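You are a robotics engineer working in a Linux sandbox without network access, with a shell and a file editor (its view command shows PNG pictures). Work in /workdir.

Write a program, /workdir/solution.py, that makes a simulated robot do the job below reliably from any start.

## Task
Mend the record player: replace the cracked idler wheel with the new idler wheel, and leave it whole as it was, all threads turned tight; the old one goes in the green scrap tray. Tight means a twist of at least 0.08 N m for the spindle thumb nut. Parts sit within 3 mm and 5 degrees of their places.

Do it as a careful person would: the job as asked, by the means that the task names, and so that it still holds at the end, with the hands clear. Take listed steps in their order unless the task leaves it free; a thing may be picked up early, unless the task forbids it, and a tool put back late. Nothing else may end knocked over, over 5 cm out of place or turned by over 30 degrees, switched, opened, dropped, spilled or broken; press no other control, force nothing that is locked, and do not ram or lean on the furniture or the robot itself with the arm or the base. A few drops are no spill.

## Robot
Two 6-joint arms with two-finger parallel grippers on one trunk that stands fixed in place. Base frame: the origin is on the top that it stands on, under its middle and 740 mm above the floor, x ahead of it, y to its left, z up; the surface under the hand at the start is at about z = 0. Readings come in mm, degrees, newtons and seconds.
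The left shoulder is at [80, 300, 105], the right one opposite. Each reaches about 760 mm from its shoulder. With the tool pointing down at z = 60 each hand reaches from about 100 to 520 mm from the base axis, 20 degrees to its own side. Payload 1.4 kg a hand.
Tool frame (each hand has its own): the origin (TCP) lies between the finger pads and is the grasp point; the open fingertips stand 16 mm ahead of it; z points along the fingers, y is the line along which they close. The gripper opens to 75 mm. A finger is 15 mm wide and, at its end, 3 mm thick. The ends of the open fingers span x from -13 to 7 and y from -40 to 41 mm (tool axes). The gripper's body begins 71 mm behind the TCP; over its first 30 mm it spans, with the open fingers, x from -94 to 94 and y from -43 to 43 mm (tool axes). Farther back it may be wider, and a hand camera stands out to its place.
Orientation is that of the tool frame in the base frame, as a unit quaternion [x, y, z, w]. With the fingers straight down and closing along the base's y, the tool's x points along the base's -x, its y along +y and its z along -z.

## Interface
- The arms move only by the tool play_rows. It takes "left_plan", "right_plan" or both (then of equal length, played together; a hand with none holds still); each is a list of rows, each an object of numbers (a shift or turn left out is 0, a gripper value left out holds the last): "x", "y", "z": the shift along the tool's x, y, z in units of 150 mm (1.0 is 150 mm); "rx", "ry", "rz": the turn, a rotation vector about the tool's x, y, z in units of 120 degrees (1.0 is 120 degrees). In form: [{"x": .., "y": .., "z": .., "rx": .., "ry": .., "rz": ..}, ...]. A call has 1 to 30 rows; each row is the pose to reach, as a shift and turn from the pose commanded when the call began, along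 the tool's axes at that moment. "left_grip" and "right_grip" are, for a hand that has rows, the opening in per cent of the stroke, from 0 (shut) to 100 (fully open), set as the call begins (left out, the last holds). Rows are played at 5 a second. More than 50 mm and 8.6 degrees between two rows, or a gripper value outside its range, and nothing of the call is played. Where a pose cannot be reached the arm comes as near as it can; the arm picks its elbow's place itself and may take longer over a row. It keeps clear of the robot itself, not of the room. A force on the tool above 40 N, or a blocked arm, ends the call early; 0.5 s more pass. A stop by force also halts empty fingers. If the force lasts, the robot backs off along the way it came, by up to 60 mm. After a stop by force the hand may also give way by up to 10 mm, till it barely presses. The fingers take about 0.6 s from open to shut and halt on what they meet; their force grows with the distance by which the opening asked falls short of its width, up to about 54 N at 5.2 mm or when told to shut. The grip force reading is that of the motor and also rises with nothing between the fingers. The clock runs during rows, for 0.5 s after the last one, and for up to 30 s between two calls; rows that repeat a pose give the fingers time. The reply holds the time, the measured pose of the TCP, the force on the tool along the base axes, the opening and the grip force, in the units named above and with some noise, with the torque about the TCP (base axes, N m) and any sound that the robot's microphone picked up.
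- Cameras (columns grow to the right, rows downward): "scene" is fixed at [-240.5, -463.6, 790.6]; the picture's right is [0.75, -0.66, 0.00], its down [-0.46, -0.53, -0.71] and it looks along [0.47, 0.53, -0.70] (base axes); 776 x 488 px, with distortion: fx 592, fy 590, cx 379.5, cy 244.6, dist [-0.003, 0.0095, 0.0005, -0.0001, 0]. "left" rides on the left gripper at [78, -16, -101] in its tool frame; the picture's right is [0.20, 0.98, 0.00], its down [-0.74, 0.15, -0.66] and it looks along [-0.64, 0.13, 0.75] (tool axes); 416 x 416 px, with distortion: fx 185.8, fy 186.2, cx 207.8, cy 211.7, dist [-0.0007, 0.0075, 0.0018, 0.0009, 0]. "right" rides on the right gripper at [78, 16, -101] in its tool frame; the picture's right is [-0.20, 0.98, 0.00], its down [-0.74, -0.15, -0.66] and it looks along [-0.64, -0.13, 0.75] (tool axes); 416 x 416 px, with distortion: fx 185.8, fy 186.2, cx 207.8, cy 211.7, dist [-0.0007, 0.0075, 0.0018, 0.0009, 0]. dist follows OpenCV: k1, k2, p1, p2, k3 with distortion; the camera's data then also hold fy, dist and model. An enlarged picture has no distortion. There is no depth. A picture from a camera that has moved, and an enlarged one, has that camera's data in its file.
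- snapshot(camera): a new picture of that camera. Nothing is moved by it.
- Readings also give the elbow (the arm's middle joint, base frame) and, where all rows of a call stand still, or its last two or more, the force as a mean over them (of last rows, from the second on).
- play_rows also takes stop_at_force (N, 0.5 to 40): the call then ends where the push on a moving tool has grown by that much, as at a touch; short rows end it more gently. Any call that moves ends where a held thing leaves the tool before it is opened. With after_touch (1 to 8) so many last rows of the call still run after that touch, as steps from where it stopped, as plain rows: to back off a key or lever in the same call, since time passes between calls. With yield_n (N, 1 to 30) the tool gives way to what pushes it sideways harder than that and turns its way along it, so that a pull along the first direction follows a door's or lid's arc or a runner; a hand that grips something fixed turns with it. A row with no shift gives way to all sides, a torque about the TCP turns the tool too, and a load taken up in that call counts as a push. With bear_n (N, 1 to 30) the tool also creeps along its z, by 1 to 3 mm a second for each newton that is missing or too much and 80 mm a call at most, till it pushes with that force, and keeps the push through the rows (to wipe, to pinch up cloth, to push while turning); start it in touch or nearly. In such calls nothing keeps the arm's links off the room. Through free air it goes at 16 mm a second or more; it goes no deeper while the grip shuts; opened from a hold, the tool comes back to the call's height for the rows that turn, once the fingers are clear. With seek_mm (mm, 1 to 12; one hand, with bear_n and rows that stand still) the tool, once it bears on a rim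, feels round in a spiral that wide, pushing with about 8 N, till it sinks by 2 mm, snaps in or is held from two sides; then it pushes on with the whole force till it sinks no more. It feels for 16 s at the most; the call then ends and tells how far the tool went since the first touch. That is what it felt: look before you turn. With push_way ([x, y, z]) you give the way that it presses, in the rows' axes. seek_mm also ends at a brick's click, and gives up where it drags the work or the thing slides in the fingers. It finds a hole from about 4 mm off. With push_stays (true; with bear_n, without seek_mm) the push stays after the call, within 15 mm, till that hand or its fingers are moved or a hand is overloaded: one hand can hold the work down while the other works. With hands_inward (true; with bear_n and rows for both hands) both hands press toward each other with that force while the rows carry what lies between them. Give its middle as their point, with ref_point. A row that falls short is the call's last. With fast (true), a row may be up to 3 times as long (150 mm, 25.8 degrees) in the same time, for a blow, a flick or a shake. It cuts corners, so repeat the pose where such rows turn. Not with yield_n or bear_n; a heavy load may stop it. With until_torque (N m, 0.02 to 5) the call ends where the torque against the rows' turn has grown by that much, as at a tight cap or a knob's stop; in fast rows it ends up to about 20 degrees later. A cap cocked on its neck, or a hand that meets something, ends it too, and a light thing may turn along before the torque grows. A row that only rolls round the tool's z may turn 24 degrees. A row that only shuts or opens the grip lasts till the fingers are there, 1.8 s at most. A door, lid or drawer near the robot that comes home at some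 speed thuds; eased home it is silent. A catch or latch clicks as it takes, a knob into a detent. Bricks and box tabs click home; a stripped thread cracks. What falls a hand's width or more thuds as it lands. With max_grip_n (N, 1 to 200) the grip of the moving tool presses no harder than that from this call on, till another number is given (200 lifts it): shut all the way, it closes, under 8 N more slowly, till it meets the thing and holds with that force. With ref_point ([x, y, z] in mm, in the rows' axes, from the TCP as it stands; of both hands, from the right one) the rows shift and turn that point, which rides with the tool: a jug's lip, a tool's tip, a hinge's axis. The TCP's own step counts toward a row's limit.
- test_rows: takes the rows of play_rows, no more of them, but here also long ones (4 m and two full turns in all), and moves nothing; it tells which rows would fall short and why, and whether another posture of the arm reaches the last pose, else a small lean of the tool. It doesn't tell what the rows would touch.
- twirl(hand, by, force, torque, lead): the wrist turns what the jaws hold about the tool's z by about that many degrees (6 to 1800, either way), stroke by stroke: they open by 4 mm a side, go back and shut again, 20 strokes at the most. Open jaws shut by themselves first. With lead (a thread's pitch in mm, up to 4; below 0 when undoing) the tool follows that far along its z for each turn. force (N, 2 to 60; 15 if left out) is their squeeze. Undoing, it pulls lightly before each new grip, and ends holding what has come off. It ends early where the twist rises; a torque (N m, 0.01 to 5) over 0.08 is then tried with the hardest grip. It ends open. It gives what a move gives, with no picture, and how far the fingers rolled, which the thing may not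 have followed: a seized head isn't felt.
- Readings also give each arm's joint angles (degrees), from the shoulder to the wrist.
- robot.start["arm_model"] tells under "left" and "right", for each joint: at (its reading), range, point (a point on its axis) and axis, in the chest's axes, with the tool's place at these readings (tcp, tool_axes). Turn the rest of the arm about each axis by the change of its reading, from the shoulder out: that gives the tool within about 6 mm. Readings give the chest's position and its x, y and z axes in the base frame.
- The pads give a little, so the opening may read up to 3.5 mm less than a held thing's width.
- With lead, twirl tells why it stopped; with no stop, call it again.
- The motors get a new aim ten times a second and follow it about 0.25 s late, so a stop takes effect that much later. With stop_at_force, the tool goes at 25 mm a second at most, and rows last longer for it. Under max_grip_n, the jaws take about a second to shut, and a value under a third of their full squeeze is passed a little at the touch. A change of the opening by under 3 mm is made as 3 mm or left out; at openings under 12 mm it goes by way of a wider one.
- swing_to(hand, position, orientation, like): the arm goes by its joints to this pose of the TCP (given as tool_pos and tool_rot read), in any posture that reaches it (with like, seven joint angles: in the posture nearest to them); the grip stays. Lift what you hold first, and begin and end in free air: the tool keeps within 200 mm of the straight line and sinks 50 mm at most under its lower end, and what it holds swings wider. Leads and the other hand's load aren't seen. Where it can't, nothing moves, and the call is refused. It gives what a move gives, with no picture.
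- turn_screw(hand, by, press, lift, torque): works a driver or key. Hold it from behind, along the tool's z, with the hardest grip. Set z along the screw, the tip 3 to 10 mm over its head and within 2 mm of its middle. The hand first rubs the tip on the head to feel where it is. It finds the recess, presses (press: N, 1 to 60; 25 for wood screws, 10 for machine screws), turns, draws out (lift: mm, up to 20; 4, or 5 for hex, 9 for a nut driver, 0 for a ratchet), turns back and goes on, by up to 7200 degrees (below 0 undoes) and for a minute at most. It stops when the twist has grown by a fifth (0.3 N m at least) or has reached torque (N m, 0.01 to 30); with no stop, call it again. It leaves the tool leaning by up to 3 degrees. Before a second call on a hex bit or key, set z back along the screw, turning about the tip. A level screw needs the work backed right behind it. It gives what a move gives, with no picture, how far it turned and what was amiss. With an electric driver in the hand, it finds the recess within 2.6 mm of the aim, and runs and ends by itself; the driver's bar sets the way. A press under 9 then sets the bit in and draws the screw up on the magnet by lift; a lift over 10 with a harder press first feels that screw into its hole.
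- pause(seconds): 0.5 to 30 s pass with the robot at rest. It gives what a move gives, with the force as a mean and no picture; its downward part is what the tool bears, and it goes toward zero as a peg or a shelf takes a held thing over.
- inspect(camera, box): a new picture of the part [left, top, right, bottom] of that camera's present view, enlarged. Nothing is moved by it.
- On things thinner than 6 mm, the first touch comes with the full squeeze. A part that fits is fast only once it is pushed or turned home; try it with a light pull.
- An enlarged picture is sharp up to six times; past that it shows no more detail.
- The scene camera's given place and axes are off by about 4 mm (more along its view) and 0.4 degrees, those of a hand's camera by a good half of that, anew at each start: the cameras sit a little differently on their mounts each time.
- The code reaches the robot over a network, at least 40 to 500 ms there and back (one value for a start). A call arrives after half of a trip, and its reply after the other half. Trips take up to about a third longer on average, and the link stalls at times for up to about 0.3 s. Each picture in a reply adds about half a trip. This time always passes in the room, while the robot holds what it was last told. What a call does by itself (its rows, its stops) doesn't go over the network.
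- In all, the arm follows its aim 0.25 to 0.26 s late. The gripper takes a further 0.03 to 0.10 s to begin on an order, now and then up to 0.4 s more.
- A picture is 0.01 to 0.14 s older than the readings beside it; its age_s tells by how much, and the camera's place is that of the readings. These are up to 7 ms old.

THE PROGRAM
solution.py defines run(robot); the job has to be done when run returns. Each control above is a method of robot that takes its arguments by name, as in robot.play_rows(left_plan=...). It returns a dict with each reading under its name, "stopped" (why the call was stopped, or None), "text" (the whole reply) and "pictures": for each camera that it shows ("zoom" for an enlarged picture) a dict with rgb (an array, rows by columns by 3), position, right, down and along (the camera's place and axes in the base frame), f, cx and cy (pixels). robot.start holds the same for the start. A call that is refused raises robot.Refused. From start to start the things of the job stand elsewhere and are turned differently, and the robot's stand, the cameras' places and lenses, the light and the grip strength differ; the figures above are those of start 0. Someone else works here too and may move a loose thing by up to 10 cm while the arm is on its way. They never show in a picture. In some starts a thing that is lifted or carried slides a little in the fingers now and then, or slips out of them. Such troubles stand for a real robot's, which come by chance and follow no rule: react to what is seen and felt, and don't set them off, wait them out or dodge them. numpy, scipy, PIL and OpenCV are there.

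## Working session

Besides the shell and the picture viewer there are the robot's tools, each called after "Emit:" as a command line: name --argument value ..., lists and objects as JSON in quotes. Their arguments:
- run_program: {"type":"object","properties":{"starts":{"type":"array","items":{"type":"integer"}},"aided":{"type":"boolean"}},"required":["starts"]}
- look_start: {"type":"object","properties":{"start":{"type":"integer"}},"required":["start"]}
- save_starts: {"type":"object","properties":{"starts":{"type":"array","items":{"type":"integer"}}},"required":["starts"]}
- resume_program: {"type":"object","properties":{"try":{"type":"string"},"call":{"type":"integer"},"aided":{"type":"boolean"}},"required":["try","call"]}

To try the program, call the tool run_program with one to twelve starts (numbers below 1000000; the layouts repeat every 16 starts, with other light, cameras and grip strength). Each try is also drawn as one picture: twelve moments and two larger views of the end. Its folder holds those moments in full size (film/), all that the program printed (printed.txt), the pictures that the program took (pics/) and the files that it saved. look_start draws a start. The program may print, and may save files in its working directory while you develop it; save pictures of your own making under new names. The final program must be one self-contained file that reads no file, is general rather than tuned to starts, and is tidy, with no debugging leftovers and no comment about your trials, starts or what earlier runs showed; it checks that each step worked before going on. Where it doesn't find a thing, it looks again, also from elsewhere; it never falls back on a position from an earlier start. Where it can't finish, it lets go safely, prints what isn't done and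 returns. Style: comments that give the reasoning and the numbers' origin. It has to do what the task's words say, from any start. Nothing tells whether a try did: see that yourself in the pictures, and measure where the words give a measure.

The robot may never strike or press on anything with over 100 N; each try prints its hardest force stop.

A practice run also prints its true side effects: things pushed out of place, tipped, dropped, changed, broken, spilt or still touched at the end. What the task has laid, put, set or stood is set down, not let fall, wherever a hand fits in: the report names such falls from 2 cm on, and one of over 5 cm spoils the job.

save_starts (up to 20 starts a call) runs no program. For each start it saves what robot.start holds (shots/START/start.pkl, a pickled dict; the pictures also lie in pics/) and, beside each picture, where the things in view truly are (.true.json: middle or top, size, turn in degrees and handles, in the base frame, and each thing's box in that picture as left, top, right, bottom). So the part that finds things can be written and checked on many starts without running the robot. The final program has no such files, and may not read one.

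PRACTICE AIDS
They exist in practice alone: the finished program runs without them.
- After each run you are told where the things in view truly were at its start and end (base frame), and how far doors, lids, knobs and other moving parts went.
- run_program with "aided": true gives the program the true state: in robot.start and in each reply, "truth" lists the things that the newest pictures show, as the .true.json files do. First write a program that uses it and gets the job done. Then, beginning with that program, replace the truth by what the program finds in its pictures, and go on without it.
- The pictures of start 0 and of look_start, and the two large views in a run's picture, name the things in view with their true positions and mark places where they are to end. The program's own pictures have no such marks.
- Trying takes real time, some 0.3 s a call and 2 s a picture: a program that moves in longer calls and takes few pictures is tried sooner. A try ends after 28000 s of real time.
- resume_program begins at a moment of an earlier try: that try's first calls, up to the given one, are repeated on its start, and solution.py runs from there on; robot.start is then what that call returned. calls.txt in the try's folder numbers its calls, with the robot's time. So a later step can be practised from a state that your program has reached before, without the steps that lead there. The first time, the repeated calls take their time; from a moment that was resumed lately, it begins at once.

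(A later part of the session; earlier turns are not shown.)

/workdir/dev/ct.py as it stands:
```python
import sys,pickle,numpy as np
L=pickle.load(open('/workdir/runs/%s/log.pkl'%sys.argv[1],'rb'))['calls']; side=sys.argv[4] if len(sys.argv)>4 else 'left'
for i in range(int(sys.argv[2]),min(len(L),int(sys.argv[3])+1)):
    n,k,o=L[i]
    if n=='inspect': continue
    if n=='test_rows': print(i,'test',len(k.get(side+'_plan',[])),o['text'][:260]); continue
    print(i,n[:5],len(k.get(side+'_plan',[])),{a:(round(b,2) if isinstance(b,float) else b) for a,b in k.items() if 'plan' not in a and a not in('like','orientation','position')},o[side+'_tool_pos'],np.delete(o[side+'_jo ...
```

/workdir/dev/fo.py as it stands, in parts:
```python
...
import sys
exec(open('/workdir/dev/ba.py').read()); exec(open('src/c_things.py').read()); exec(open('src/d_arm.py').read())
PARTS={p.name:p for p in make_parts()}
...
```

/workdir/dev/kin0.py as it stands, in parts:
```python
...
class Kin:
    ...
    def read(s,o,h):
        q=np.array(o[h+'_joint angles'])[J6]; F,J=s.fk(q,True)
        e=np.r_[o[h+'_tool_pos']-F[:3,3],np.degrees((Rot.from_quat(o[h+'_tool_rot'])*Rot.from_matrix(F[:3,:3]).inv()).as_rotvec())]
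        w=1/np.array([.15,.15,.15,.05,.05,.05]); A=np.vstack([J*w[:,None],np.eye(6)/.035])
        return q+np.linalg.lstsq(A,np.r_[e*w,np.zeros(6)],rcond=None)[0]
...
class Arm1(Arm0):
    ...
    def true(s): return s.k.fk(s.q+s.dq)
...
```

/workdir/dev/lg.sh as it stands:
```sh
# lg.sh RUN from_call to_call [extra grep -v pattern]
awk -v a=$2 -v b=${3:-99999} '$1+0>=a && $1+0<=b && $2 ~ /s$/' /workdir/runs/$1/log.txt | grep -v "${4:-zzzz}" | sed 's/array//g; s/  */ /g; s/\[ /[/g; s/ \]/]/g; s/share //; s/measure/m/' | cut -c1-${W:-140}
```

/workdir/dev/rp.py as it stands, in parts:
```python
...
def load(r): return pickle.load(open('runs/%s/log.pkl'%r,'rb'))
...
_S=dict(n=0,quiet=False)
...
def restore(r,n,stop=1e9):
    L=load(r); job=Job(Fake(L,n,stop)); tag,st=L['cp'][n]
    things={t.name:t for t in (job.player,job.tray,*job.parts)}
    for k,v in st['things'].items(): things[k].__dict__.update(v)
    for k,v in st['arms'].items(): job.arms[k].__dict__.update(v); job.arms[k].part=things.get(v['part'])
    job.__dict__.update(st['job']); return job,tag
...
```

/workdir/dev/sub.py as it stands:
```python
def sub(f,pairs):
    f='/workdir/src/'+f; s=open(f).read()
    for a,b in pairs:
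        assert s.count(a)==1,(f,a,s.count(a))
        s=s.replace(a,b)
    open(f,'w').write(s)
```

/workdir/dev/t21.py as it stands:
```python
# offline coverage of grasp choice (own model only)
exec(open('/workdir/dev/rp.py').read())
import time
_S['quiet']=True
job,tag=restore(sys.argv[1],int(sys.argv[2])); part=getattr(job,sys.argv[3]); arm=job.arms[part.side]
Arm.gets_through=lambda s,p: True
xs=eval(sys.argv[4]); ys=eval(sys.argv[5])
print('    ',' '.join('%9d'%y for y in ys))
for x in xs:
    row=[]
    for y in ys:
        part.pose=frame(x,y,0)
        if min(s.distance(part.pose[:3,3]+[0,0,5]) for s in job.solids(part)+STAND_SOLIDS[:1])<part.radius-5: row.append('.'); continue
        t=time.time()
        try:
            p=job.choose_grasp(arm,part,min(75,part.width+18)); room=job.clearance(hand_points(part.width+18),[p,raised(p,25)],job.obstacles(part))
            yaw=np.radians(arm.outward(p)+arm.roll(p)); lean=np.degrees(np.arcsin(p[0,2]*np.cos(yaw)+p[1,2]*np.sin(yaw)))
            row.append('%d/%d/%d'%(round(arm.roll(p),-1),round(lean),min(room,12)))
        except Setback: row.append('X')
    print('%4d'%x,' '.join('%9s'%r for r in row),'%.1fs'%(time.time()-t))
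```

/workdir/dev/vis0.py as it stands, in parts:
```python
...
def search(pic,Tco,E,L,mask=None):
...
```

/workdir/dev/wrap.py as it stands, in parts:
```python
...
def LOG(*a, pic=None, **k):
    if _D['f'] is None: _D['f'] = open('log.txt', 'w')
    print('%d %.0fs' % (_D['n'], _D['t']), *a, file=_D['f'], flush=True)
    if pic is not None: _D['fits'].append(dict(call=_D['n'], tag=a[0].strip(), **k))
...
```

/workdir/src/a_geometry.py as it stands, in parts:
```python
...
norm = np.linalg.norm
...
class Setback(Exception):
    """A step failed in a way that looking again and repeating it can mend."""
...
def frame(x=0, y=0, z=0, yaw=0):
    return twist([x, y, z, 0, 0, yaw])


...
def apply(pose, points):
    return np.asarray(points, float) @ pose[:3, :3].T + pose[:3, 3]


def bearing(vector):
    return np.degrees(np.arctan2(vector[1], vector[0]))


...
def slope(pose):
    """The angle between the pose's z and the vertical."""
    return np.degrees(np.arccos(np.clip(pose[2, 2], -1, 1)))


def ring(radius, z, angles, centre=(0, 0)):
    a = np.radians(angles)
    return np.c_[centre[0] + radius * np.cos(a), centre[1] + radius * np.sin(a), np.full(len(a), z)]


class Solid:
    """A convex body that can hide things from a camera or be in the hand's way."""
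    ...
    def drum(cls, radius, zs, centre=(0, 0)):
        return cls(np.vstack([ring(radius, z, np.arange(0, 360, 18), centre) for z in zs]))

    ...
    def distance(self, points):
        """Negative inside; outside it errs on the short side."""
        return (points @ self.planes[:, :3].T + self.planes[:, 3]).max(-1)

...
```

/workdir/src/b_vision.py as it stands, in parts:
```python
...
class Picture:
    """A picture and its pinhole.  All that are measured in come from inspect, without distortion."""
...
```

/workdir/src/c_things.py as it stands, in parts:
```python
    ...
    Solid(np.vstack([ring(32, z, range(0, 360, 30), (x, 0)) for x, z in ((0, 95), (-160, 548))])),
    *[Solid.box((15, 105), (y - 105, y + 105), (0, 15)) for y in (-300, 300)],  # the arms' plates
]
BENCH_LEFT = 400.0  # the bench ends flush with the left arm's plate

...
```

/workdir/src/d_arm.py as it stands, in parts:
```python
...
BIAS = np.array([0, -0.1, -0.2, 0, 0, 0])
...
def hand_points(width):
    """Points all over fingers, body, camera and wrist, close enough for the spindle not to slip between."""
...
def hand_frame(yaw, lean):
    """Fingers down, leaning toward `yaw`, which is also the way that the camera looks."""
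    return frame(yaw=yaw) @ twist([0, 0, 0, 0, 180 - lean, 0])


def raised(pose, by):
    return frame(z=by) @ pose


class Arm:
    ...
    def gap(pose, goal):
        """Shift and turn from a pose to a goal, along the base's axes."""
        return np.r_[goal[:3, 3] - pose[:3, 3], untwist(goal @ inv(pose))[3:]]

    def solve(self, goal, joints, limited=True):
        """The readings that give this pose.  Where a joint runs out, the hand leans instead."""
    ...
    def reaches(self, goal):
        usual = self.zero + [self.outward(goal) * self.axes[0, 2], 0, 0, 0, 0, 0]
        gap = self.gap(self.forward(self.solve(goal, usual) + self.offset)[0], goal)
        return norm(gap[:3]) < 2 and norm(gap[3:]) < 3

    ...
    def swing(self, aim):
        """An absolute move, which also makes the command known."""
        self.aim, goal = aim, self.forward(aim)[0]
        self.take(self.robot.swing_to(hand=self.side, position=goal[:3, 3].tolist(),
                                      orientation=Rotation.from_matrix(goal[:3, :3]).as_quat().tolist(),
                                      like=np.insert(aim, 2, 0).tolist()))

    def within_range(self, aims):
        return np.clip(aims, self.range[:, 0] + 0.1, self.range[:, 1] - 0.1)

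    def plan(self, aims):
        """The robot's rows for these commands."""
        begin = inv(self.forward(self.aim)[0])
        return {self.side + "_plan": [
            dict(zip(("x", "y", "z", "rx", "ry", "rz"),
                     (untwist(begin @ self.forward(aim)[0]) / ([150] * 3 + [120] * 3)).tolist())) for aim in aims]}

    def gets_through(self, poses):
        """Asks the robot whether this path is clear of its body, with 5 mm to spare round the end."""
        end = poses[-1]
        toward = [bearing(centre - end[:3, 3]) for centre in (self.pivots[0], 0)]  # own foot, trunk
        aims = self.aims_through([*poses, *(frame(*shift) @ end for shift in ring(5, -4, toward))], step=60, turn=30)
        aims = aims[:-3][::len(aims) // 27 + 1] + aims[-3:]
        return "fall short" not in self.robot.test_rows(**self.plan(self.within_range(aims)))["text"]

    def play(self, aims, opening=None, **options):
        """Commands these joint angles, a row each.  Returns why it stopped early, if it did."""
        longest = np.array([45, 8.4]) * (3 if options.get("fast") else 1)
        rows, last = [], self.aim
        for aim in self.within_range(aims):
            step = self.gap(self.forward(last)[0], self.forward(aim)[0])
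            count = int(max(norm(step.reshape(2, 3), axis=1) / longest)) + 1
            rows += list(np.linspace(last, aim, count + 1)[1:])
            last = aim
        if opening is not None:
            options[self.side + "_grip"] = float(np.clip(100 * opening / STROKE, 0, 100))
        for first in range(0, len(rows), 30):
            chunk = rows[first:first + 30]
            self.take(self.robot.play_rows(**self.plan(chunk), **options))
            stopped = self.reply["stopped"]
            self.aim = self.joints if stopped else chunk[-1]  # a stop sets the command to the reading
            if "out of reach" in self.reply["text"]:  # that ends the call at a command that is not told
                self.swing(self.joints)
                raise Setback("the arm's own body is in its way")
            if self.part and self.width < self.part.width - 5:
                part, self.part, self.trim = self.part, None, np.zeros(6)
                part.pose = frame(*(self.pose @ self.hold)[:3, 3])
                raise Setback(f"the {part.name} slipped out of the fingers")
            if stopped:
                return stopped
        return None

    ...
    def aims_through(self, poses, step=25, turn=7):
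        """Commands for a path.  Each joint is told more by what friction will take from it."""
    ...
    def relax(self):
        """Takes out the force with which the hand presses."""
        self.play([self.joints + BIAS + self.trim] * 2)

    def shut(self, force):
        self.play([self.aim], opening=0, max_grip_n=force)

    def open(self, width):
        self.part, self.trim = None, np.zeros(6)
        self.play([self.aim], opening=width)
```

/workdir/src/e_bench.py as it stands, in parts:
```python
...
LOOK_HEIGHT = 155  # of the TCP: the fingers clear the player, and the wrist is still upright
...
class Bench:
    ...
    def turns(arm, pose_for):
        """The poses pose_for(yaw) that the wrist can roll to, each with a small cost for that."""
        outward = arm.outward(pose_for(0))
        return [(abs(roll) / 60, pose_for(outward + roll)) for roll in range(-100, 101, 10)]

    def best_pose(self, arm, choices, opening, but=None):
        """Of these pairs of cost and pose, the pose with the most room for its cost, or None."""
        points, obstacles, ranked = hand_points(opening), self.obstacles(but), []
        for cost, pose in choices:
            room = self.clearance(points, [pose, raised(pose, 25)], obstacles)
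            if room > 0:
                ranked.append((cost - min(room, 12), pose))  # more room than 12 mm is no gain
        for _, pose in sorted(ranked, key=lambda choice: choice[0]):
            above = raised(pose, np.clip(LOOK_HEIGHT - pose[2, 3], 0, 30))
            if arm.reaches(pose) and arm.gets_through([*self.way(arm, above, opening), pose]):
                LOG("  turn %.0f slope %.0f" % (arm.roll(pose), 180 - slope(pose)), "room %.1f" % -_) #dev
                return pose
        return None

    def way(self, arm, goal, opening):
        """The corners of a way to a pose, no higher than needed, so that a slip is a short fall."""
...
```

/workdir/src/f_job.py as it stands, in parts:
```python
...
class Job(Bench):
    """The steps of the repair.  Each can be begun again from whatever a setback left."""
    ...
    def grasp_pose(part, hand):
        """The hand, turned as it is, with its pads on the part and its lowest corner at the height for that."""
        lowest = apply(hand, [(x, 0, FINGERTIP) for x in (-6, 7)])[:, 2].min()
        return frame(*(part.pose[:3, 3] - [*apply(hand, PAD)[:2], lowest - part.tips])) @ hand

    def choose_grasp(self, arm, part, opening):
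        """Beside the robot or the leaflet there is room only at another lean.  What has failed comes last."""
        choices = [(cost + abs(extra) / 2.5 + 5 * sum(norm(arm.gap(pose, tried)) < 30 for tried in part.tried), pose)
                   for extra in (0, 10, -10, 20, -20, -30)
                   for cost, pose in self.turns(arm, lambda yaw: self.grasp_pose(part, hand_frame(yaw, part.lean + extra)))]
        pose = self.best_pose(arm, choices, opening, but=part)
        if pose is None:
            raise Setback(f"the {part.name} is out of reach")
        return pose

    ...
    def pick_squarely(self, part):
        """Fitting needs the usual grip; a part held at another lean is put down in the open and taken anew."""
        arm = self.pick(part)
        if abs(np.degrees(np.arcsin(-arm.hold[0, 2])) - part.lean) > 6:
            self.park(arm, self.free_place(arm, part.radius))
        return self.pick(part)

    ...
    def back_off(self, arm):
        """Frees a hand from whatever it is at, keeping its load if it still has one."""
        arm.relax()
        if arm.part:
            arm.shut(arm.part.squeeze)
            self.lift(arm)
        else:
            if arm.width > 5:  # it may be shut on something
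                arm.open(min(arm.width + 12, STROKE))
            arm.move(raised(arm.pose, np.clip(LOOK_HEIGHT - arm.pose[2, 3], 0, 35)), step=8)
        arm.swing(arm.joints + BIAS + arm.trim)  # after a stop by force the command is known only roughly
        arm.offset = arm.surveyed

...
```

```bash
cd /workdir; for r in 2 7; do echo == $r; W=175 sh dev/lg.sh 020_start$r 22 999 'player\|measure\|VIRTUAL\|hold\|scene\|press' | awk '{$2="";print}' | sed "s/approached as far as the arm can//; s/right hand out of reach, //"; done
```

```text
== 2
22  survey [248.08 128.36 -80.21 -2.03 1.61 -1.3 2.57 -1.26 3.73 1.4 0.81 -1.62 -1. 0.05 1.67] worst 2.6
23  truth [('new idler', [61.0, -89.0, 5.0]), ('turntable', [249.0, 128.0, 82.0])] [248.08 128.36 0. 0. 0. -80.21]
25  turn 0 slope 0 room 12.0
27  find scrap tray [260.5 -175.5 0.] [(([274., -171., 0.]), 0.69), (([265., -180., 0.]), 0.5), (([256., -173., 0.]), 0.39)]
30  turn 0 slope 0 room 12.0
32  find new wheel [55. -87.5 0.] [(([67., -94., 0.]), 0.97), (([-50., 36., 0.]), 0.35), (([-40., 6., 0.]), 0.33)]
34  turn -50 slope 10 room 9.7
40  reach [-0.13 0.32 0.7 0.38 0.15 0.08]
41  shut new wheel 38.6
43  lifted 15.2 of 15.0
44  turn 1 slope 10 room 2.8
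52  turn 0 slope 0 room 12.0
55  turn 61 slope 10 room 11.0
57  AT -25 -120 [-0.64 1.36 -0.13] [0.2, -0.1, 2.1] calls 6
59  turn 0 slope 0 room 12.0
61  turn -19 slope 30 room 3.7
63  AT -25 -90 [-0.83 1.86 0.85] [0.3, 0.4, 2.0] calls 5
65  turn 0 slope 0 room 12.0
69  turn -19 slope 30 room 3.7
71  AT 5 -90 [0.38 0.88 1.17] [-1.5, 0.6, 1.8] calls 7
73  turn 0 slope 0 room 12.0
81  turn 43 slope 30 room 2.9
83  AT 35 -90 [0.43 1.18 0.62] [-1.5, -0.6, 1.9] calls 11
85  turn 0 slope 0 room 12.0
87  turn 42 slope 30 room 3.3
89  AT 65 -60 [0.58 0.94 0.21] [0.5, 0.8, 2.2] calls 5
91  turn 0 slope 0 room 12.0
93  turn 62 slope 30 room -0.4
95  AT 95 -30 [-0.19 1.04 0.63] [0.2, -0.3, 2.2] calls 5
97  turn 0 slope 0 room 12.0
121  FAILED 35 -180 the new wheel is out of reach
126  turn 0 slope 0 room 12.0
133  FAILED 95 -210 the new wheel is out of reach
138  turn 0 slope 0 room 12.0
163  FAILED 125 -270 the new wheel is out of reach
168  turn 0 slope 0 room 12.0
172  FAILED 5 -240 the new wheel is out of reach
177  turn 0 slope 0 room 12.0
273  FAILED -25 -270 the new wheel is out of reach
278  turn 0 slope 0 room 12.0
287  turn 41 slope 10 room 11.3
289  AT -25 -170 [-0.38 1.1 1.59] [-0.7, -0.4, 1.6] calls 12
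== 7
22  survey [245.11 78.63 -77.57 -0.01 1.41 -1.3 1.18 -0.26 4.94 0.3 0.74 -1.15 1.6 2.35 0.44] worst 2.5
23  truth [('new idler', [70.0, -85.0, 5.0]), ('turntable', [245.0, 83.0, 82.0])] [245.11 78.63 0. 0. 0. -77.57]
25  turn 0 slope 0 room 12.0
27  find scrap tray [269.5 -177.75 0.] [(([265., -180., 0.]), 0.76), (([256., -191., 0.]), 0.43), (([224., -20., 0.]), 0.42)]
30  turn 0 slope 0 room 12.0
32  find new wheel [72.5 -85. 0.] [(([70., -87., 0.]), 0.94), (([214., -74., 58.]), 0.36), (([-36., 40., 0.]), 0.35)]
36  turn -80 slope 0 room 4.5
42  reach [0.3 -0.51 -0.12 -0.17 0.01 0.11]
43  shut new wheel 37.7
45  lifted 15.6 of 15.0
46  turn -80 slope 0 room 6.9
54  turn 0 slope 0 room 12.0
56  find new wheel [168.47 -150.1 0.] [(([168., -154., 0.]), 0.97), (([245., -151., 4.]), 0.38), (([245., -211., 4.]), 0.37)]
61  turn -100 slope 10 room 7.7
67  reach [0.35 0.26 0.34 0.21 0.02 0.16]
68  shut new wheel 38.6
70  lifted 16.4 of 15.0
71  turn -60 slope 10 room 6.9
79  turn 0 slope 0 room 12.0
82  turn 61 slope 10 room 11.0
84  AT -25 -120 [-0.47 0.54 -0.] [-1.1, -0.3, 2.4] calls 6
86  turn 0 slope 0 room 12.0
88  turn -19 slope 30 room 3.7
90  AT -25 -90 [-0.49 0.84 0.31] [-1.2, -1.3, 2.4] calls 5
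92  turn 0 slope 0 room 12.0
95  turn -9 slope 30 room 3.8
97  AT 5 -90 [-0.45 1.25 -0.21] [-0.6, -0.6, 2.1] calls 6
99  turn 0 slope 0 room 12.0
101  turn 11 slope 20 room 4.0
103  AT 35 -90 [-0.88 0.24 0.37] [-0.3, -0.1, 1.7] calls 5
105  turn 0 slope 0 room 12.0
107  turn 42 slope 30 room 3.3
109  AT 65 -60 [0.89 1.02 0.2] [-0.8, -0.6, 2.6] calls 5
111  turn 0 slope 0 room 12.0
112  FAILED 95 -30 the new wheel is out of reach
117  turn 0 slope 0 room 12.0
141  FAILED 35 -180 the new wheel is out of reach
146  turn 0 slope 0 room 12.0
151  turn -31 slope 10 room -7.0
153  !! play_rows ['stops so far: 1']
154  !! play_rows ['stops so far: 1']
155  !! play_rows [': row 4 (row 4: joint 4 at its end (1 is at the shoulder); short by 8.0 mm and 2.0 degrees)',
156  !! swing_to ['stops so far: 1']
156  Traceback (most recent call last):
```

```bash
cd /workdir && python3 dev/ct.py 020_start7 144 156 right | cut -c1-250; grep '^15[2-6]' runs/020_start7/log.txt | cut -c1-330;  for r in 6 4; do echo == $r; W=175 sh dev/lg.sh 020_start$r 22 999 'player\|measure\|VIRTUAL\|hold\|scene\|press\|turn 0 slope 0 room 12\|find' | awk '{$2="";print}' | sed "s/approached as far as the arm can//; s/right hand out of reach, //"; done
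```

```text
144 play_ 2 {} [96.6, -128.2, 153.6] [75.8, -12.4, 108.9, 82.1, 87.7, -0.4] 74.8 [0.2, 0.9, -0.5] 
145 swing 0 {'hand': 'right'} [96.7, -128.3, 153.5] [75.8, -12.4, 108.9, 82.1, 87.7, -0.4] 74.8 [0.0, 0.8, -0.5] 
146 test 5 every row is in reach
147 play_ 4 {'right_grip': 100.0} [119.8, -132.4, 151.5] [68.4, -11.8, 108.9, 81.7, 87.8, -0.5] 74.8 [-0.9, 0.2, 1.4] 
148 test 7 right hand would fall short: row 4, 5, 6, 7 (row 4: the arm would meet the robot's body; short by 16.0 mm and 0.0 degrees; no clear posture reaches the last pose from here; it does with the tool turned by [-15.0, 1.0, -2.0] degrees about t
149 test 7 right hand would fall short: row 5, 6, 7 (row 5: the arm would meet the robot's body; short by 10.0 mm and 0.0 degrees; another posture of the arm reaches the last pose)
150 test 9 right hand would fall short: row 6, 7, 8, 9 (row 6: the arm would meet the robot's body; short by 43.0 mm and 0.0 degrees; no clear posture reaches the last pose from here; it does with the tool turned by [-20.0, 22.0, 1.0] degrees about t
151 test 8 every row is in reach
152 play_ 12 {'right_grip': 77.33} [90.4, -207.5, 100.4] [55.4, -21.0, 130.1, 81.0, 84.9, 16.8] 58.0 [0.1, 0.2, -0.7] stopped in row 11 (right hand): the arm was blocked (arm near the robot's body); the commanded pose is now the measured one
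153 play_ 2 {} [89.0, -209.8, 101.6] [55.3, -20.9, 130.1, 81.7, 84.9, 16.8] 58.0 [0.3, -0.4, -1.7] 
154 play_ 1 {'right_grip': 93.33} [88.7, -209.6, 101.7] [55.5, -21.0, 130.0, 81.7, 84.9, 16.8] 69.9 [1.3, 0.1, -1.8] 
155 play_ 6 {} [88.1, -210.6, 125.7] [55.5, -22.3, 125.1, 87.1, 84.9, 16.7] 69.9 [0.6, -0.4, -2.1] 
156 swing 0 {'hand': 'right'} [88.1, -210.8, 125.7] [55.4, -22.3, 125.1, 87.1, 84.9, 16.7] 69.9 [-0.1, 0.0, 0.0] 
152 206s !! play_rows ['stops so far: 1', "stopped in row 11 (right hand): the arm was blocked (arm near the robot's body); the commanded pose is now the measured one"]
152 206s FAILED 95 -210 stopped in row 11 (right hand): the arm was blocked (arm near the robot's body); the commanded pose is now the measured one
153 207s !! play_rows ['stops so far: 1']
154 208s !! play_rows ['stops so far: 1']
155 209s !! play_rows ['right hand out of reach, approached as far as the arm can: row 4 (row 4: joint 4 at its end (1 is at the shoulder); short by 8.0 mm and 2.0 degrees)', 'stops so far: 1']
156 210s !! swing_to ['stops so far: 1']
156 210s Traceback (most recent call last):
== 6
23  survey [253.32 73.95 -77.38 1.34 1.2 -0.72 3.03 1.88 -2.38 1.08 0.81 -0.74 3.4 1.45 0.71] worst 1.7
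25  survey [253.95 73.92 -77.16 1.25 1.29 -0.83 3.04 1.88 -2.26 1. 0.96 -0.94 3.43 1.64 0.32] worst 1.7
26  truth [('new idler', [157.0, -227.0, 5.0]), ('turntable', [267.0, 73.0, 82.0])] [253.95 73.92 0. 0. 0. -77.16]
39  turn -40 slope 10 room 11.3
45  reach [0.39 0.34 0.87 0.25 -0.53 -0.01]
46  shut new wheel 38.0
48  lifted 15.9 of 15.0
56  turn -100 slope 9 room 2.6
69  turn 71 slope 10 room 10.8
71  AT -25 -120 [-0.28 0.91 1.33] [-2.0, -1.0, 1.8] calls 8
75  turn -19 slope 30 room 3.7
77  AT -25 -90 [-0.32 1.92 1.13] [-1.1, -1.3, 1.6] calls 5
82  turn -9 slope 30 room 3.8
84  AT 5 -90 [-0.1 1.89 0.87] [-1.2, -1.1, 2.5] calls 6
88  turn 11 slope 20 room 4.0
90  AT 35 -90 [-0.16 0.22 -0.45] [-0.1, -0.6, 2.1] calls 5
94  turn 42 slope 30 room 3.3
96  AT 65 -60 [0.43 0.53 1.16] [-0.5, 0.5, 1.0] calls 5
99  FAILED 95 -30 the new wheel is out of reach
125  turn -21 slope 10 room -6.1
127  !! play_rows [": row 1 (row 1: the arm would meet the robot's body; short by 13.0 mm and 2.0 degrees)"]
128  FAILED 35 -180 the arm's own body is in its way
129  !! play_rows ['stops so far: 1']
130  !! play_rows ['stops so far: 1']
131  !! play_rows ['stops so far: 1']
132  !! swing_to ['stops so far: 1']
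134  !! play_rows ['stops so far: 1']
138  turn -31 slope 10 room -7.0
139  !! play_rows ['stops so far: 1']
140  !! play_rows ['stops so far: 1']
140  AT 95 -210 [-1.36 1.47 1.11] [-0.9, 1.8, 1.8] calls 8
141  !! play_rows ['stops so far: 1']
143  !! play_rows ['stops so far: 1']
167  FAILED 125 -270 the new wheel is out of reach
168  !! play_rows ['stops so far: 1']
169  !! play_rows ['stops so far: 1']
170  !! play_rows ['stops so far: 1']
171  !! swing_to ['stops so far: 1']
173  !! play_rows ['stops so far: 1']
176  FAILED 5 -240 the new wheel is out of reach
177  !! play_rows ['stops so far: 1']
178  !! play_rows ['stops so far: 1']
179  !! play_rows ['stops so far: 1']
180  !! swing_to ['stops so far: 1']
182  !! play_rows ['stops so far: 1']
261  turn -30 slope 20 room -2.4
262  !! play_rows ['stops so far: 1']
263  !! play_rows ['stops so far: 1']
263  AT -25 -270 [0.02 1.59 -0.2] [-0.6, -0.9, 1.7] calls 83
264  !! play_rows ['stops so far: 1']
266  !! play_rows ['stops so far: 1']
270  turn -20 slope 10 room 11.7
271  !! play_rows ['stops so far: 1']
272  !! play_rows ['stops so far: 1']
272  AT -25 -170 [1.32 0.91 1.2] [0.5, 1.0, 2.1] calls 8
273  !! play_rows ['stops so far: 1']
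274  !! play_rows ['stops so far: 1']
== 4
22  survey [253.2 103.8 -102.54 -0.4 0.59 0.04 2.98 1.01 1.55 1.78 -0. -0.18 -0.94 -0.4 -1.25] worst 2.9
23  truth [('new idler', [152.0, -244.0, 5.0]), ('turntable', [260.0, 103.0, 82.0])] [253.2 103.8 0. -0. -0. -102.54]
65  turn -40 slope 0 room 7.3
71  reach [-0.76 0.44 0.36 0.3 -0.4 0.21]
72  shut new wheel 38.6
74  lifted 16.0 of 15.0
75  turn -40 slope 0 room 11.3
88  turn -10 slope 10 room 11.8
94  reach [0.1 0.19 1.36 0.32 0.18 -0.08]
96  reach [0.42 0.94 -0.02 0.32 -0.28 0.01]
97  shut new wheel 38.6
99  lifted 15.4 of 15.0
100  turn 1 slope 10 room 12.0
114  turn 81 slope 10 room 10.7
116  AT -25 -120 [-0.31 0.17 1.24] [-0.3, -0.1, 1.1] calls 9
120  turn -19 slope 30 room 3.7
122  AT -25 -90 [-0.65 1.47 1.3] [-1.6, -1.3, 1.4] calls 5
127  turn -9 slope 30 room 3.8
129  AT 5 -90 [0.21 2.67 0.58] [-1.4, -0.7, 2.0] calls 6
133  turn 11 slope 20 room 4.0
135  !! play_rows [": row 2 (row 2: the arm would meet the robot's body; short by 6.0 mm and 1.0 degrees)"]
136  FAILED 35 -90 the arm's own body is in its way
143  turn 42 slope 30 room 2.8
145  AT 65 -60 [0.86 1.72 -0.63] [-0.7, 0.6, 1.8] calls 5
148  FAILED 95 -30 the new wheel is out of reach
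177  FAILED 35 -180 the new wheel is out of reach
189  FAILED 95 -210 the new wheel is out of reach
219  FAILED 125 -270 the new wheel is out of reach
228  FAILED 5 -240 the new wheel is out of reach
330  FAILED -25 -270 the new wheel is out of reach
340  turn -20 slope 10 room 11.7
342  AT -25 -170 [0.32 1.7 -0.29] [-1.5, -0.4, 2.1] calls 8
```

```bash
cd /workdir && python3 - <<'E'
exec(open('/workdir/dev/sub.py').read())
sub('d_arm.py',[('''                self.swing(self.joints)
                raise Setback("the arm's own body is in its way")
''','''                raise Setback("the arm's own body is in its way")
'''),
('''            self.aim = self.joints if stopped else chunk[-1]  # a stop sets the command to the reading
            if "out of reach" in self.reply["text"]:  # that ends the call at a command that is not told
''','''            short = "out of reach" in self.reply["text"]
            self.aim = self.joints if stopped or short else chunk[-1]  # a stop sets the command to the reading
            if short:
'''),
('''    def shut(self, force):
''','''    def recover(self):
        """Like relax, but after a stop that has left the command known only roughly."""
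        try:
            self.swing(self.within_range(self.joints + BIAS + self.trim))
        except self.robot.Refused:  # too near its own body for that; rows still get it away
            self.aim = self.joints

    def shut(self, force):
''')])
sub('f_job.py',[('''        arm.swing(arm.joints + BIAS + arm.trim)  # after a stop by force the command is known only roughly
''','''        arm.recover()
'''),('''still has one."""
        arm.relax()
''','''still has one."""
        arm.recover()
''')])
E
cat > dev/x4.py <<'E'
_full=_run
def _run(robot):
    where=[t for t in robot.start['truth'] if t['name']=='turntable platter'][0]['centre'][:2]
    if norm(np.subtract(where,(266,98)))>3: return _full(robot)
    job=Job(robot); arm=job.arms['right']; arm.swing(arm.solve(arm.home,arm.joints)); arm.open(58); w=job.new_wheel; out={}
    for r in (70,85,100,115,130,145,160,175):
        w.pose=frame(*ring(r,0,[20],(60,-300))[0])
        for lean in (-30,-20,-10,0,10,20):
            for roll in range(-100,101,20):
                p=job.grasp_pose(w,hand_frame(20+roll,lean))
                if not arm.reaches(p): out[r,lean,roll]='unreachable'; continue
                aims=arm.within_range(arm.aims_through([frame(*ring(200,80,[20],(60,-300))[0])@hand_frame(20+roll,lean),raised(p,30),p],step=100,turn=60))
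                out[r,lean,roll]=robot.r.test_rows(**arm.plan(aims))['text']+' N%d'%len(aims)
    pickle.dump(out,open('probe.pkl','wb'))
E
sh dev/mk.sh - 0 x4.py
```

```text
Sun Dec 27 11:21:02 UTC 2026
```

Emit:
run_program --starts '[0]' --aided true

```text
start 0: the program ran to its end; ended at 123 s after 530 calls; force stops 0; side effects: none; picture: runs/021_start0/film.png
truly, at the start (base frame, mm): portable record player middle [259.0, 67.0, 56.0], turned -96.0 degrees; new idler wheel middle [135.0, -215.0, 5.0], turned -92.0 degrees; turntable platter middle [266.0, 98.0, 82.0], turned -96.0 degrees; spindle thumb nut middle [266.0, 98.0, 108.0], turned -96.0 degrees; scrap top [263.0, -175.0, 4.0], turned -90.0 degrees; tent card middle [428.0, -400.0, 25.0], turned -90.0 degrees; green scrap tray middle [263.0, -175.0, 11.0], turned -90.0 degrees; finished oil lamp middle [448.0, -520.0, 111.0], turned -120.0 degrees; shade ring middle [208.0, -390.0, 5.0], turned -70.0 degrees; leaflet middle [521.0, 51.0, 133.0], turned -92.0 degrees
truly, at the end (base frame, mm): portable record player middle [259.0, 67.0, 56.0], turned -96.0 degrees; new idler wheel middle [135.0, -215.0, 5.0], turned -92.0 degrees; turntable platter middle [266.0, 98.0, 82.0], turned -96.0 degrees; spindle thumb nut middle [266.0, 98.0, 108.0], turned -96.0 degrees; scrap top [263.0, -175.0, 4.0], turned -90.0 degrees; shade ring middle [208.0, -390.0, 5.0], turned -70.0 degrees; green scrap tray middle [263.0, -175.0, 11.0], turned -90.0 degrees; tent card middle [428.0, -400.0, 25.0], turned -90.0 degrees; lamp burner middle [81.0, -446.0, 20.0], turned 50.0 degrees; leaflet middle [521.0, 51.0, 133.0], turned -92.0 degrees; finished oil lamp middle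 [448.0, -520.0, 111.0], turned -120.0 degrees; china lamp font middle [178.0, -580.0, 48.0], turned -90.0 degrees
```

```bash
cd /workdir && cat > dev/t22.py <<'E'
import pickle,re
o=pickle.load(open('/workdir/runs/021_start0/probe.pkl','rb'))
def c(t):
    if t=='unreachable': return 'u'
    if 'every row' in t: return '.'
    n=int(t.split(' N')[-1]); rows=[int(x) for x in re.findall(r'\d+',re.search(r'short: row ([\d, ]+)',t).group(1))]
    if 'joint' in t.split(';')[0]: return 'j' if n not in rows else 'J'
    return 'X' if n in rows else 'x'
print('    ','  '.join('%-11d'%l for l in (-30,-20,-10,0,10,20)))
for r in (70,85,100,115,130,145,160,175):
    print('%4d'%r,'  '.join(''.join(c(o[r,l,k]) for k in range(-100,101,20)) for l in (-30,-20,-10,0,10,20)))
E
python3 dev/t22.py
```

```text
     -30          -20          -10          0            10           20         
  70 XXx.XXXXXXX  XXXXXXXXXXX  XXXXXXXXXXX  XXXXXXXXXXX  XXXXXXXXXXX  XXXXXXXXXXX
  85 XX...XXXXXX  XXX.XXXXXXX  XXXxXXXXXXX  XXXXXXXXXXX  XXXXXXXXXXX  XXXXXXXXXXX
 100 XX...XXXXXX  XX...XXXXXX  XXX.XXXXXXX  XXX.XXXXXXX  XXXXXXXXXXX  XXXXXXXXXXX
 115 X.........X  X....XXX..X  XX...XXX.XX  XX..XXXXXXX  XXXXXXXXXXX  XXXXXXXXXXX
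 130 ..........X  ..........X  .....XXX..X  ....XXXX...  ....XXXX...  ..X.XXXXX..
 145 ...........  ...........  .....X.....  .....XX....  ....XXXX...  ....XXXX...
 160 ...........  ...........  ...........  .....XX....  .....XX....  .....XX....
 175 ...........  ...........  ...........  ...........  .....XX....  .....XX....
```

```bash
cd /workdir && python3 - <<'E'
import pickle,re,collections
for r in (2,7,6,4):
    L=pickle.load(open('/workdir/runs/020_start%d/log.pkl'%r,'rb'))['calls']
    c=collections.Counter(); ex=[]
    for i,(n,k,o) in enumerate(L):
        if n=='test_rows':
            m=re.search(r'\(row \d+: ([^;]*);',o['text']); c[m.group(1) if m else o['text'][:30]]+=1
            if m and 'joint' in m.group(1): ex.append((i,o['text'][:150]))
    print(r,c,ex[:2])
exec(open('/workdir/dev/sub.py').read())
sub('d_arm.py',[('''    def gets_through(self, poses):
        """Asks the robot whether this path is clear of its body, with 5 mm to spare round the end."""
        end = poses[-1]
        toward = [bearing(centre - end[:3, 3]) for centre in (self.pivots[0], 0)]  # own foot, trunk
        aims = self.aims_through([*poses, *(frame(*shift) @ end for shift in ring(5, -4, toward))], step=60, turn=30)
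        aims = aims[:-3][::len(aims) // 27 + 1] + aims[-3:]
''','''    def gets_through(self, poses, margin):
        """Asks the robot whether this path is clear of its body, with a margin at the last two poses."""
        toward = [bearing(centre - poses[-1][:3, 3]) for centre in (self.pivots[0], 0)]  # own foot, trunk
        probes = [frame(*shift) @ pose for pose in poses[-2:] for shift in ring(margin, -4, toward)]
        aims = self.aims_through(poses + probes, step=60, turn=30)
        aims = aims[:-6][::len(aims) // 24 + 1] + aims[-6:]
''')])
sub('e_bench.py',[('''        for _, pose in sorted(ranked, key=lambda choice: choice[0]):
            above = raised(pose, np.clip(LOOK_HEIGHT - pose[2, 3], 0, 30))
            if arm.reaches(pose) and arm.gets_through([*self.way(arm, above, opening), pose]):
                LOG("  turn %.0f slope %.0f" % (arm.roll(pose), 180 - slope(pose)), "room %.1f" % -_) #dev
                return pose
''','''        for margin in (10, 3):  # for what the readings are off by, and what later looks will correct
            for _, pose in sorted(ranked, key=lambda choice: choice[0]):
                above = raised(pose, np.clip(LOOK_HEIGHT - pose[2, 3], 0, 30))
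                if arm.reaches(pose) and arm.gets_through([*self.way(arm, above, opening), pose], margin):
                    LOG("  turn %.0f slope %.0f" % (arm.roll(pose), 180 - slope(pose)), "room %.1f" % -_, margin) #dev
                    return pose
''')])
E
sed -i 's/lambda s,p: True/lambda s,p,m: True/' dev/t21.py; python3 dev/t21.py 019_start6 291 nut "range(140,450,30)" "range(110,390,30)"; python3 dev/t21.py 019_start6 261 platter "range(140,400,30)" "range(200,400,30)"
```

```text
2 Counter({"the arm would meet the robot's body": 167, 'every row is in reach': 25}) []
7 Counter({"the arm would meet the robot's body": 33, 'every row is in reach': 23}) []
6 Counter({"the arm would meet the robot's body": 139, 'every row is in reach': 28, 'joint 4 at its end (1 is at the shoulder)': 2, 'joint 1 at its end (1 is at the shoulder)': 1, 'joint 1, 4 at its end (1 is at the shoulder)': 1}) [(225, 'right hand would fall short: row 9, 10, 11, 12, 13, 14 (row 9: joint 4 at its end (1 is at the shoulder); short by 28.0 mm and 19.0 degrees; no clear '), (230, 'right hand would fall short: row 8, 9, 10, 11, 12 (row 8: joint 1 at its end (1 is at the shoulder); short by 53.0 mm and 311.0 degrees; no clear post')]
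4 Counter({"the arm would meet the robot's body": 185, 'every row is in reach': 27, 'joint 4 at its end (1 is at the shoulder)': 7}) [(251, 'right hand would fall short: row 8, 9, 10, 11, 12, 13 (row 8: joint 4 at its end (1 is at the shoulder); short by 18.0 mm and 14.0 degrees; no clear p'), (275, 'right hand would fall short: row 10, 11, 12, 13, 14, 15 (row 10: joint 4 at its end (1 is at the shoulder); short by 23.0 mm and 19.0 degrees; no clea')]
           110       140       170       200       230       260       290       320       350       380
 140         .         .  -10/20/2   70/0/12   20/0/12    0/0/12    0/0/12    0/0/12    0/0/12  -10/0/12 0.9s
 170         .         .         X  100/0/12   20/0/12    0/0/12    0/0/12    0/0/12    0/0/12    0/0/12 0.8s
 200         .         .         X  100/0/10   30/0/12    0/0/12    0/0/12    0/0/12    0/0/12    0/0/12 0.8s
 230         .         .         . 100/-10/12   30/0/12    0/0/12    0/0/12    0/0/12    0/0/12    0/0/12 0.9s
 260         .         .         . 100/-10/10   30/0/12    0/0/12    0/0/12    0/0/12    0/0/12    0/0/12 0.7s
 290         .         .         . 100/-10/4   70/0/12    0/0/12    0/0/12    0/0/12    0/0/12    0/0/12 0.7s
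 320         .         .         .  100/0/12   60/0/12    0/0/12    0/0/12    0/0/12    0/0/12    0/0/12 0.7s
 350         .         X         X   90/0/12   80/0/12   80/0/12  -70/0/12   60/0/12   40/0/12   10/0/12 0.8s
 380         X         X    0/20/3   10/20/7   10/20/9   10/20/9   0/20/10    0/20/9 -20/20/12   60/0/12 1.0s
 410         X    0/20/2   10/20/3   10/20/6  10/20/10   10/20/9   0/20/10    0/20/9 -20/20/12   60/0/11 0.9s
 440         X    0/20/2   10/20/6   10/20/6    0/20/6   10/20/9   0/20/10    0/20/9 -20/20/12   70/0/12 0.7s
           200       230       260       290       320       350       380
 140         .    0/6/12    0/6/12    0/6/12    0/6/12    0/6/12    0/6/12 0.6s
 170         .    0/6/12    0/6/12    0/6/12    0/6/12    0/6/12    0/6/12 0.5s
 200         .         .    0/6/12    0/6/12    0/6/12    0/6/12    0/6/12 0.5s
 230         .         .    0/6/12    0/6/12    0/6/12    0/6/12    0/6/12 0.5s
 260         .         .         .    0/6/12    0/6/12    0/6/12    0/6/12 0.5s
 290         .         .         .         .    0/6/12    0/6/12    0/6/12 0.5s
 320         .         .         .         .    0/6/12    0/6/12    0/6/12 0.5s
 350         .         .         .         .    0/6/12    0/6/12    0/6/12 0.5s
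 380         .         .         .         .    0/6/12    0/6/12    0/6/12 0.6s
```

```bash
cd /workdir && cat > dev/t23.py <<'E'
exec(open('/workdir/dev/rp.py').read())
import json
st=pickle.load(open('shots/2/start.pkl','rb')); p=Picture(st['pictures']['scene'])
def ray(px): return p.pose[:3,3], p.pose[:3,:3]@np.r_[(np.array(px)-p.centre)/p.focal,1]
def hit(px,n,q):
    o,d=ray(px); return o+d*((q-o)@n)/(d@n)
a,b=[hit(px,np.array([0,0,1.]),np.zeros(3)) for px in ((197,227),(417,131))]
n=(b-a)/norm(b-a); t=hit((101,78),n,a); print(a,b,norm(b-a),t,np.degrees(np.arctan2(norm((t-a)[:2]),t[2])))
for s in sorted(map(int,os.listdir('shots'))):
    T=json.load(open('shots/%d/pics/000_scene.true.json'%s)); T=T if isinstance(T,list) else T.get('things',T)
    print(s,[(t['name'][:7],t.get('centre'),t.get('size'),t.get('turn_deg',t.get('yaw'))) for t in T if t['name'] in('leaflet',)],[t.get('centre') for t in T if t['name'] in('new idler wheel',)])
E
python3 dev/t23.py
```

```text
[387.56 256.01   0.  ] [ 419.64 -152.42    0.  ] 409.68814639634866 [485.3  263.68 320.86] 16.990695932155294
0 [('leaflet', [521.0, 51.0, 133.0], [420.0, 193.0, 265.0], -92.0)] [[135.0, -215.0, 5.0]]
1 [('leaflet', [514.0, -49.0, 133.0], [420.0, 193.0, 265.0], -84.0)] [[36.0, -159.0, 5.0]]
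2 [('leaflet', [506.0, 64.0, 133.0], [420.0, 193.0, 265.0], -85.0)] [[61.0, -89.0, 5.0]]
3 [('leaflet', [455.0, -35.0, 133.0], [420.0, 193.0, 265.0], -96.0)] [[139.0, -185.0, 5.0]]
4 [('leaflet', [501.0, -5.0, 133.0], [420.0, 193.0, 265.0], -91.0)] [[152.0, -244.0, 5.0]]
5 [('leaflet', [506.0, -46.0, 133.0], [420.0, 193.0, 265.0], -86.0)] [[143.0, -203.0, 5.0]]
6 [('leaflet', [517.0, 42.0, 133.0], [420.0, 193.0, 265.0], -90.0)] [[157.0, -227.0, 5.0]]
7 [('leaflet', [522.0, -99.0, 133.0], [420.0, 193.0, 265.0], -94.0)] [[70.0, -85.0, 5.0]]
8 [('leaflet', [461.0, 79.0, 133.0], [420.0, 193.0, 265.0], -88.0)] [[48.0, -115.0, 5.0]]
9 [('leaflet', [522.0, 83.0, 133.0], [420.0, 193.0, 265.0], -91.0)] [[142.0, -203.0, 5.0]]
11 [('leaflet', [503.0, 107.0, 133.0], [420.0, 193.0, 265.0], -97.0)] [[53.0, -152.0, 5.0]]
12 [('leaflet', [537.0, 85.0, 133.0], [420.0, 193.0, 265.0], -91.0)] [[129.0, -124.0, 5.0]]
13 [('leaflet', [495.0, -19.0, 133.0], [420.0, 193.0, 265.0], -82.0)] [[135.0, -194.0, 5.0]]
14 [('leaflet', [507.0, 21.0, 133.0], [420.0, 193.0, 265.0], -90.0)] [[109.0, -171.0, 5.0]]
15 [('leaflet', [512.0, 39.0, 133.0], [420.0, 193.0, 265.0], -93.0)] [[166.0, -204.0, 5.0]]
```

```bash
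cd /workdir && cat >> dev/t23.py <<'E'
print(p.pose[:3,3]); t=hit((101,78),np.array([0,0,1.]),np.array([0,0,265.])); print(t,norm((t-a)[:2]))
E
python3 dev/t23.py | tail -2
```

```text
[ -49.7   99.9 1049.6]
[526.31 276.24 265.  ] 140.21638249003843
```

```bash
cd /workdir && cat > dev/t24.py <<'E'
exec(open('/workdir/dev/rp.py').read())
_S['quiet']=True
job,tag=restore('019_start2',183); w=job.new_wheel
o=pickle.load(open('/workdir/runs/021_start0/probe.pkl','rb'))
P={}
for (r,l,k),t in o.items():
    w.pose=frame(*ring(r,0,[20],(60,-300))[0]); p=job.grasp_pose(w,hand_frame(20+k,l)); P[r,l,k]=np.vstack([apply(q,hand_points(58)) for q in (p,raised(p,25))])
ok={k:'every' in t for k,t in o.items()}
for R in (15,20,25,30,35,40,45):
    for H in (100,130,160):
        s=Solid.drum(R,(0,H),(60,-300)); d={k:s.distance(v).min() for k,v in P.items()}
        print(R,H,'lost',sum(ok[k] and d[k]<=0 for k in o),'false ok',sum(not ok[k] and d[k]>0 for k in o),'false roomy',sum(not ok[k] and d[k]>12 for k in o),end=' | ')
    print()
s=Solid.drum(30,(0,130),(60,-300))
for r in (70,85,100,115,130,145,160,175):
    print('%4d'%r,'  '.join(''.join(('.' if ok[r,l,k] else 'X') if s.distance(P[r,l,k]).min()>0 else ('!' if ok[r,l,k] else '-') for k in range(-100,101,20)) for l in (-30,-20,-10,0,10,20)))
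E
python3 dev/t24.py
```

```text
15 100 lost 0 false ok 211 false roomy 145 | 15 130 lost 1 false ok 176 false roomy 117 | 15 160 lost 3 false ok 171 false roomy 111 | 
20 100 lost 0 false ok 206 false roomy 131 | 20 130 lost 1 false ok 162 false roomy 100 | 20 160 lost 3 false ok 154 false roomy 91 | 
25 100 lost 1 false ok 193 false roomy 119 | 25 130 lost 5 false ok 144 false roomy 91 | 25 160 lost 7 false ok 135 false roomy 81 | 
30 100 lost 1 false ok 176 false roomy 92 | 30 130 lost 7 false ok 121 false roomy 60 | 30 160 lost 11 false ok 111 false roomy 54 | 
35 100 lost 2 false ok 162 false roomy 79 | 35 130 lost 10 false ok 98 false roomy 46 | 35 160 lost 15 false ok 88 false roomy 38 | 
40 100 lost 3 false ok 137 false roomy 67 | 40 130 lost 12 false ok 81 false roomy 39 | 40 160 lost 18 false ok 71 false roomy 29 | 
45 100 lost 5 false ok 124 false roomy 40 | 45 130 lost 20 false ok 57 false roomy 12 | 45 160 lost 27 false ok 45 false roomy 8 | 
  70 ---.XXXX---  -----------  -----------  -----------  -----------  -----------
  85 XX...XXXXXX  -XX!XXX-XX-  -XX-----XX-  --X-----X--  -----------  -----------
 100 XX...XXXXXX  XX...XXXXXX  XXX!----XXX  XXX!----XXX  XXX-----XXX  XXX-----XXX
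 115 X.........X  X....XXX..X  XX..!--X.XX  XX..---XXXX  XXXX---XXXX  XXXX---XXXX
 130 ..........X  ..........X  .....XXX..X  ....---X...  ....---X...  ..X.---XX..
 145 ...........  ...........  .....X.....  .....XX....  ....---X...  ....---X...
 160 ...........  ...........  ...........  .....XX....  ....!X-....  ....!--....
 175 ...........  ...........  ...........  ...........  .....XX....  ....!X-....
```

```bash
cd /workdir && python3 - <<'E'
exec(open('/workdir/dev/sub.py').read())
sub('c_things.py',[("""  # the arms' plates
""","""  # the arms' plates
    *[Solid.drum(30, (0, 130), (60, y)) for y in (-300, 300)],                  # and their feet
""")])
sub('f_job.py',[('''        choices = [(cost + abs(extra) / 2.5 + 5 * sum(norm(arm.gap(pose, tried)) < 30 for tried in part.tried), pose)
                   for extra in (0, 10, -10, 20, -20, -30)
                   for cost, pose in self.turns(arm, lambda yaw: self.grasp_pose(part, hand_frame(yaw, part.lean + extra)))]
''','''        choices = []
        for lean in np.unique((part.lean + np.arange(-40, 26, 5)).clip(-30, 30)):
            for cost, pose in self.turns(arm, lambda yaw: self.grasp_pose(part, hand_frame(yaw, lean))):
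                failures = sum(norm(arm.gap(pose, tried)) < 30 for tried in part.tried)
                choices.append((cost + 3 * (lean != part.lean) + abs(lean - part.lean) / 5 + 5 * failures, pose))
'''),("- part.lean) > 6:","- part.lean) > 4:")])
E
python3 dev/t21.py 019_start6 291 nut "range(350,450,15)" "range(95,200,15)"; sh dev/mk.sh
```

```text
            95       110       125       140       155       170       185
 350         .         .         X         X         X    40/5/3    80/0/4 1.4s
 365         X         X         X         X         X   10/10/0    90/0/1 1.4s
 380         X         X         X         X    0/20/1    0/20/3   10/20/6 1.4s
 395         X         X         X    0/20/1    0/20/2   10/15/3   10/20/6 1.4s
 410         X         X         X    0/20/2    0/20/3   10/15/3   10/15/5 1.2s
 425         X         X    0/20/1    0/20/2    0/20/3   10/20/6   10/15/5 1.4s
 440         X         X    0/20/2    0/20/2   10/15/4   10/20/6   20/15/8 1.0s
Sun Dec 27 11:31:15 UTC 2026
```

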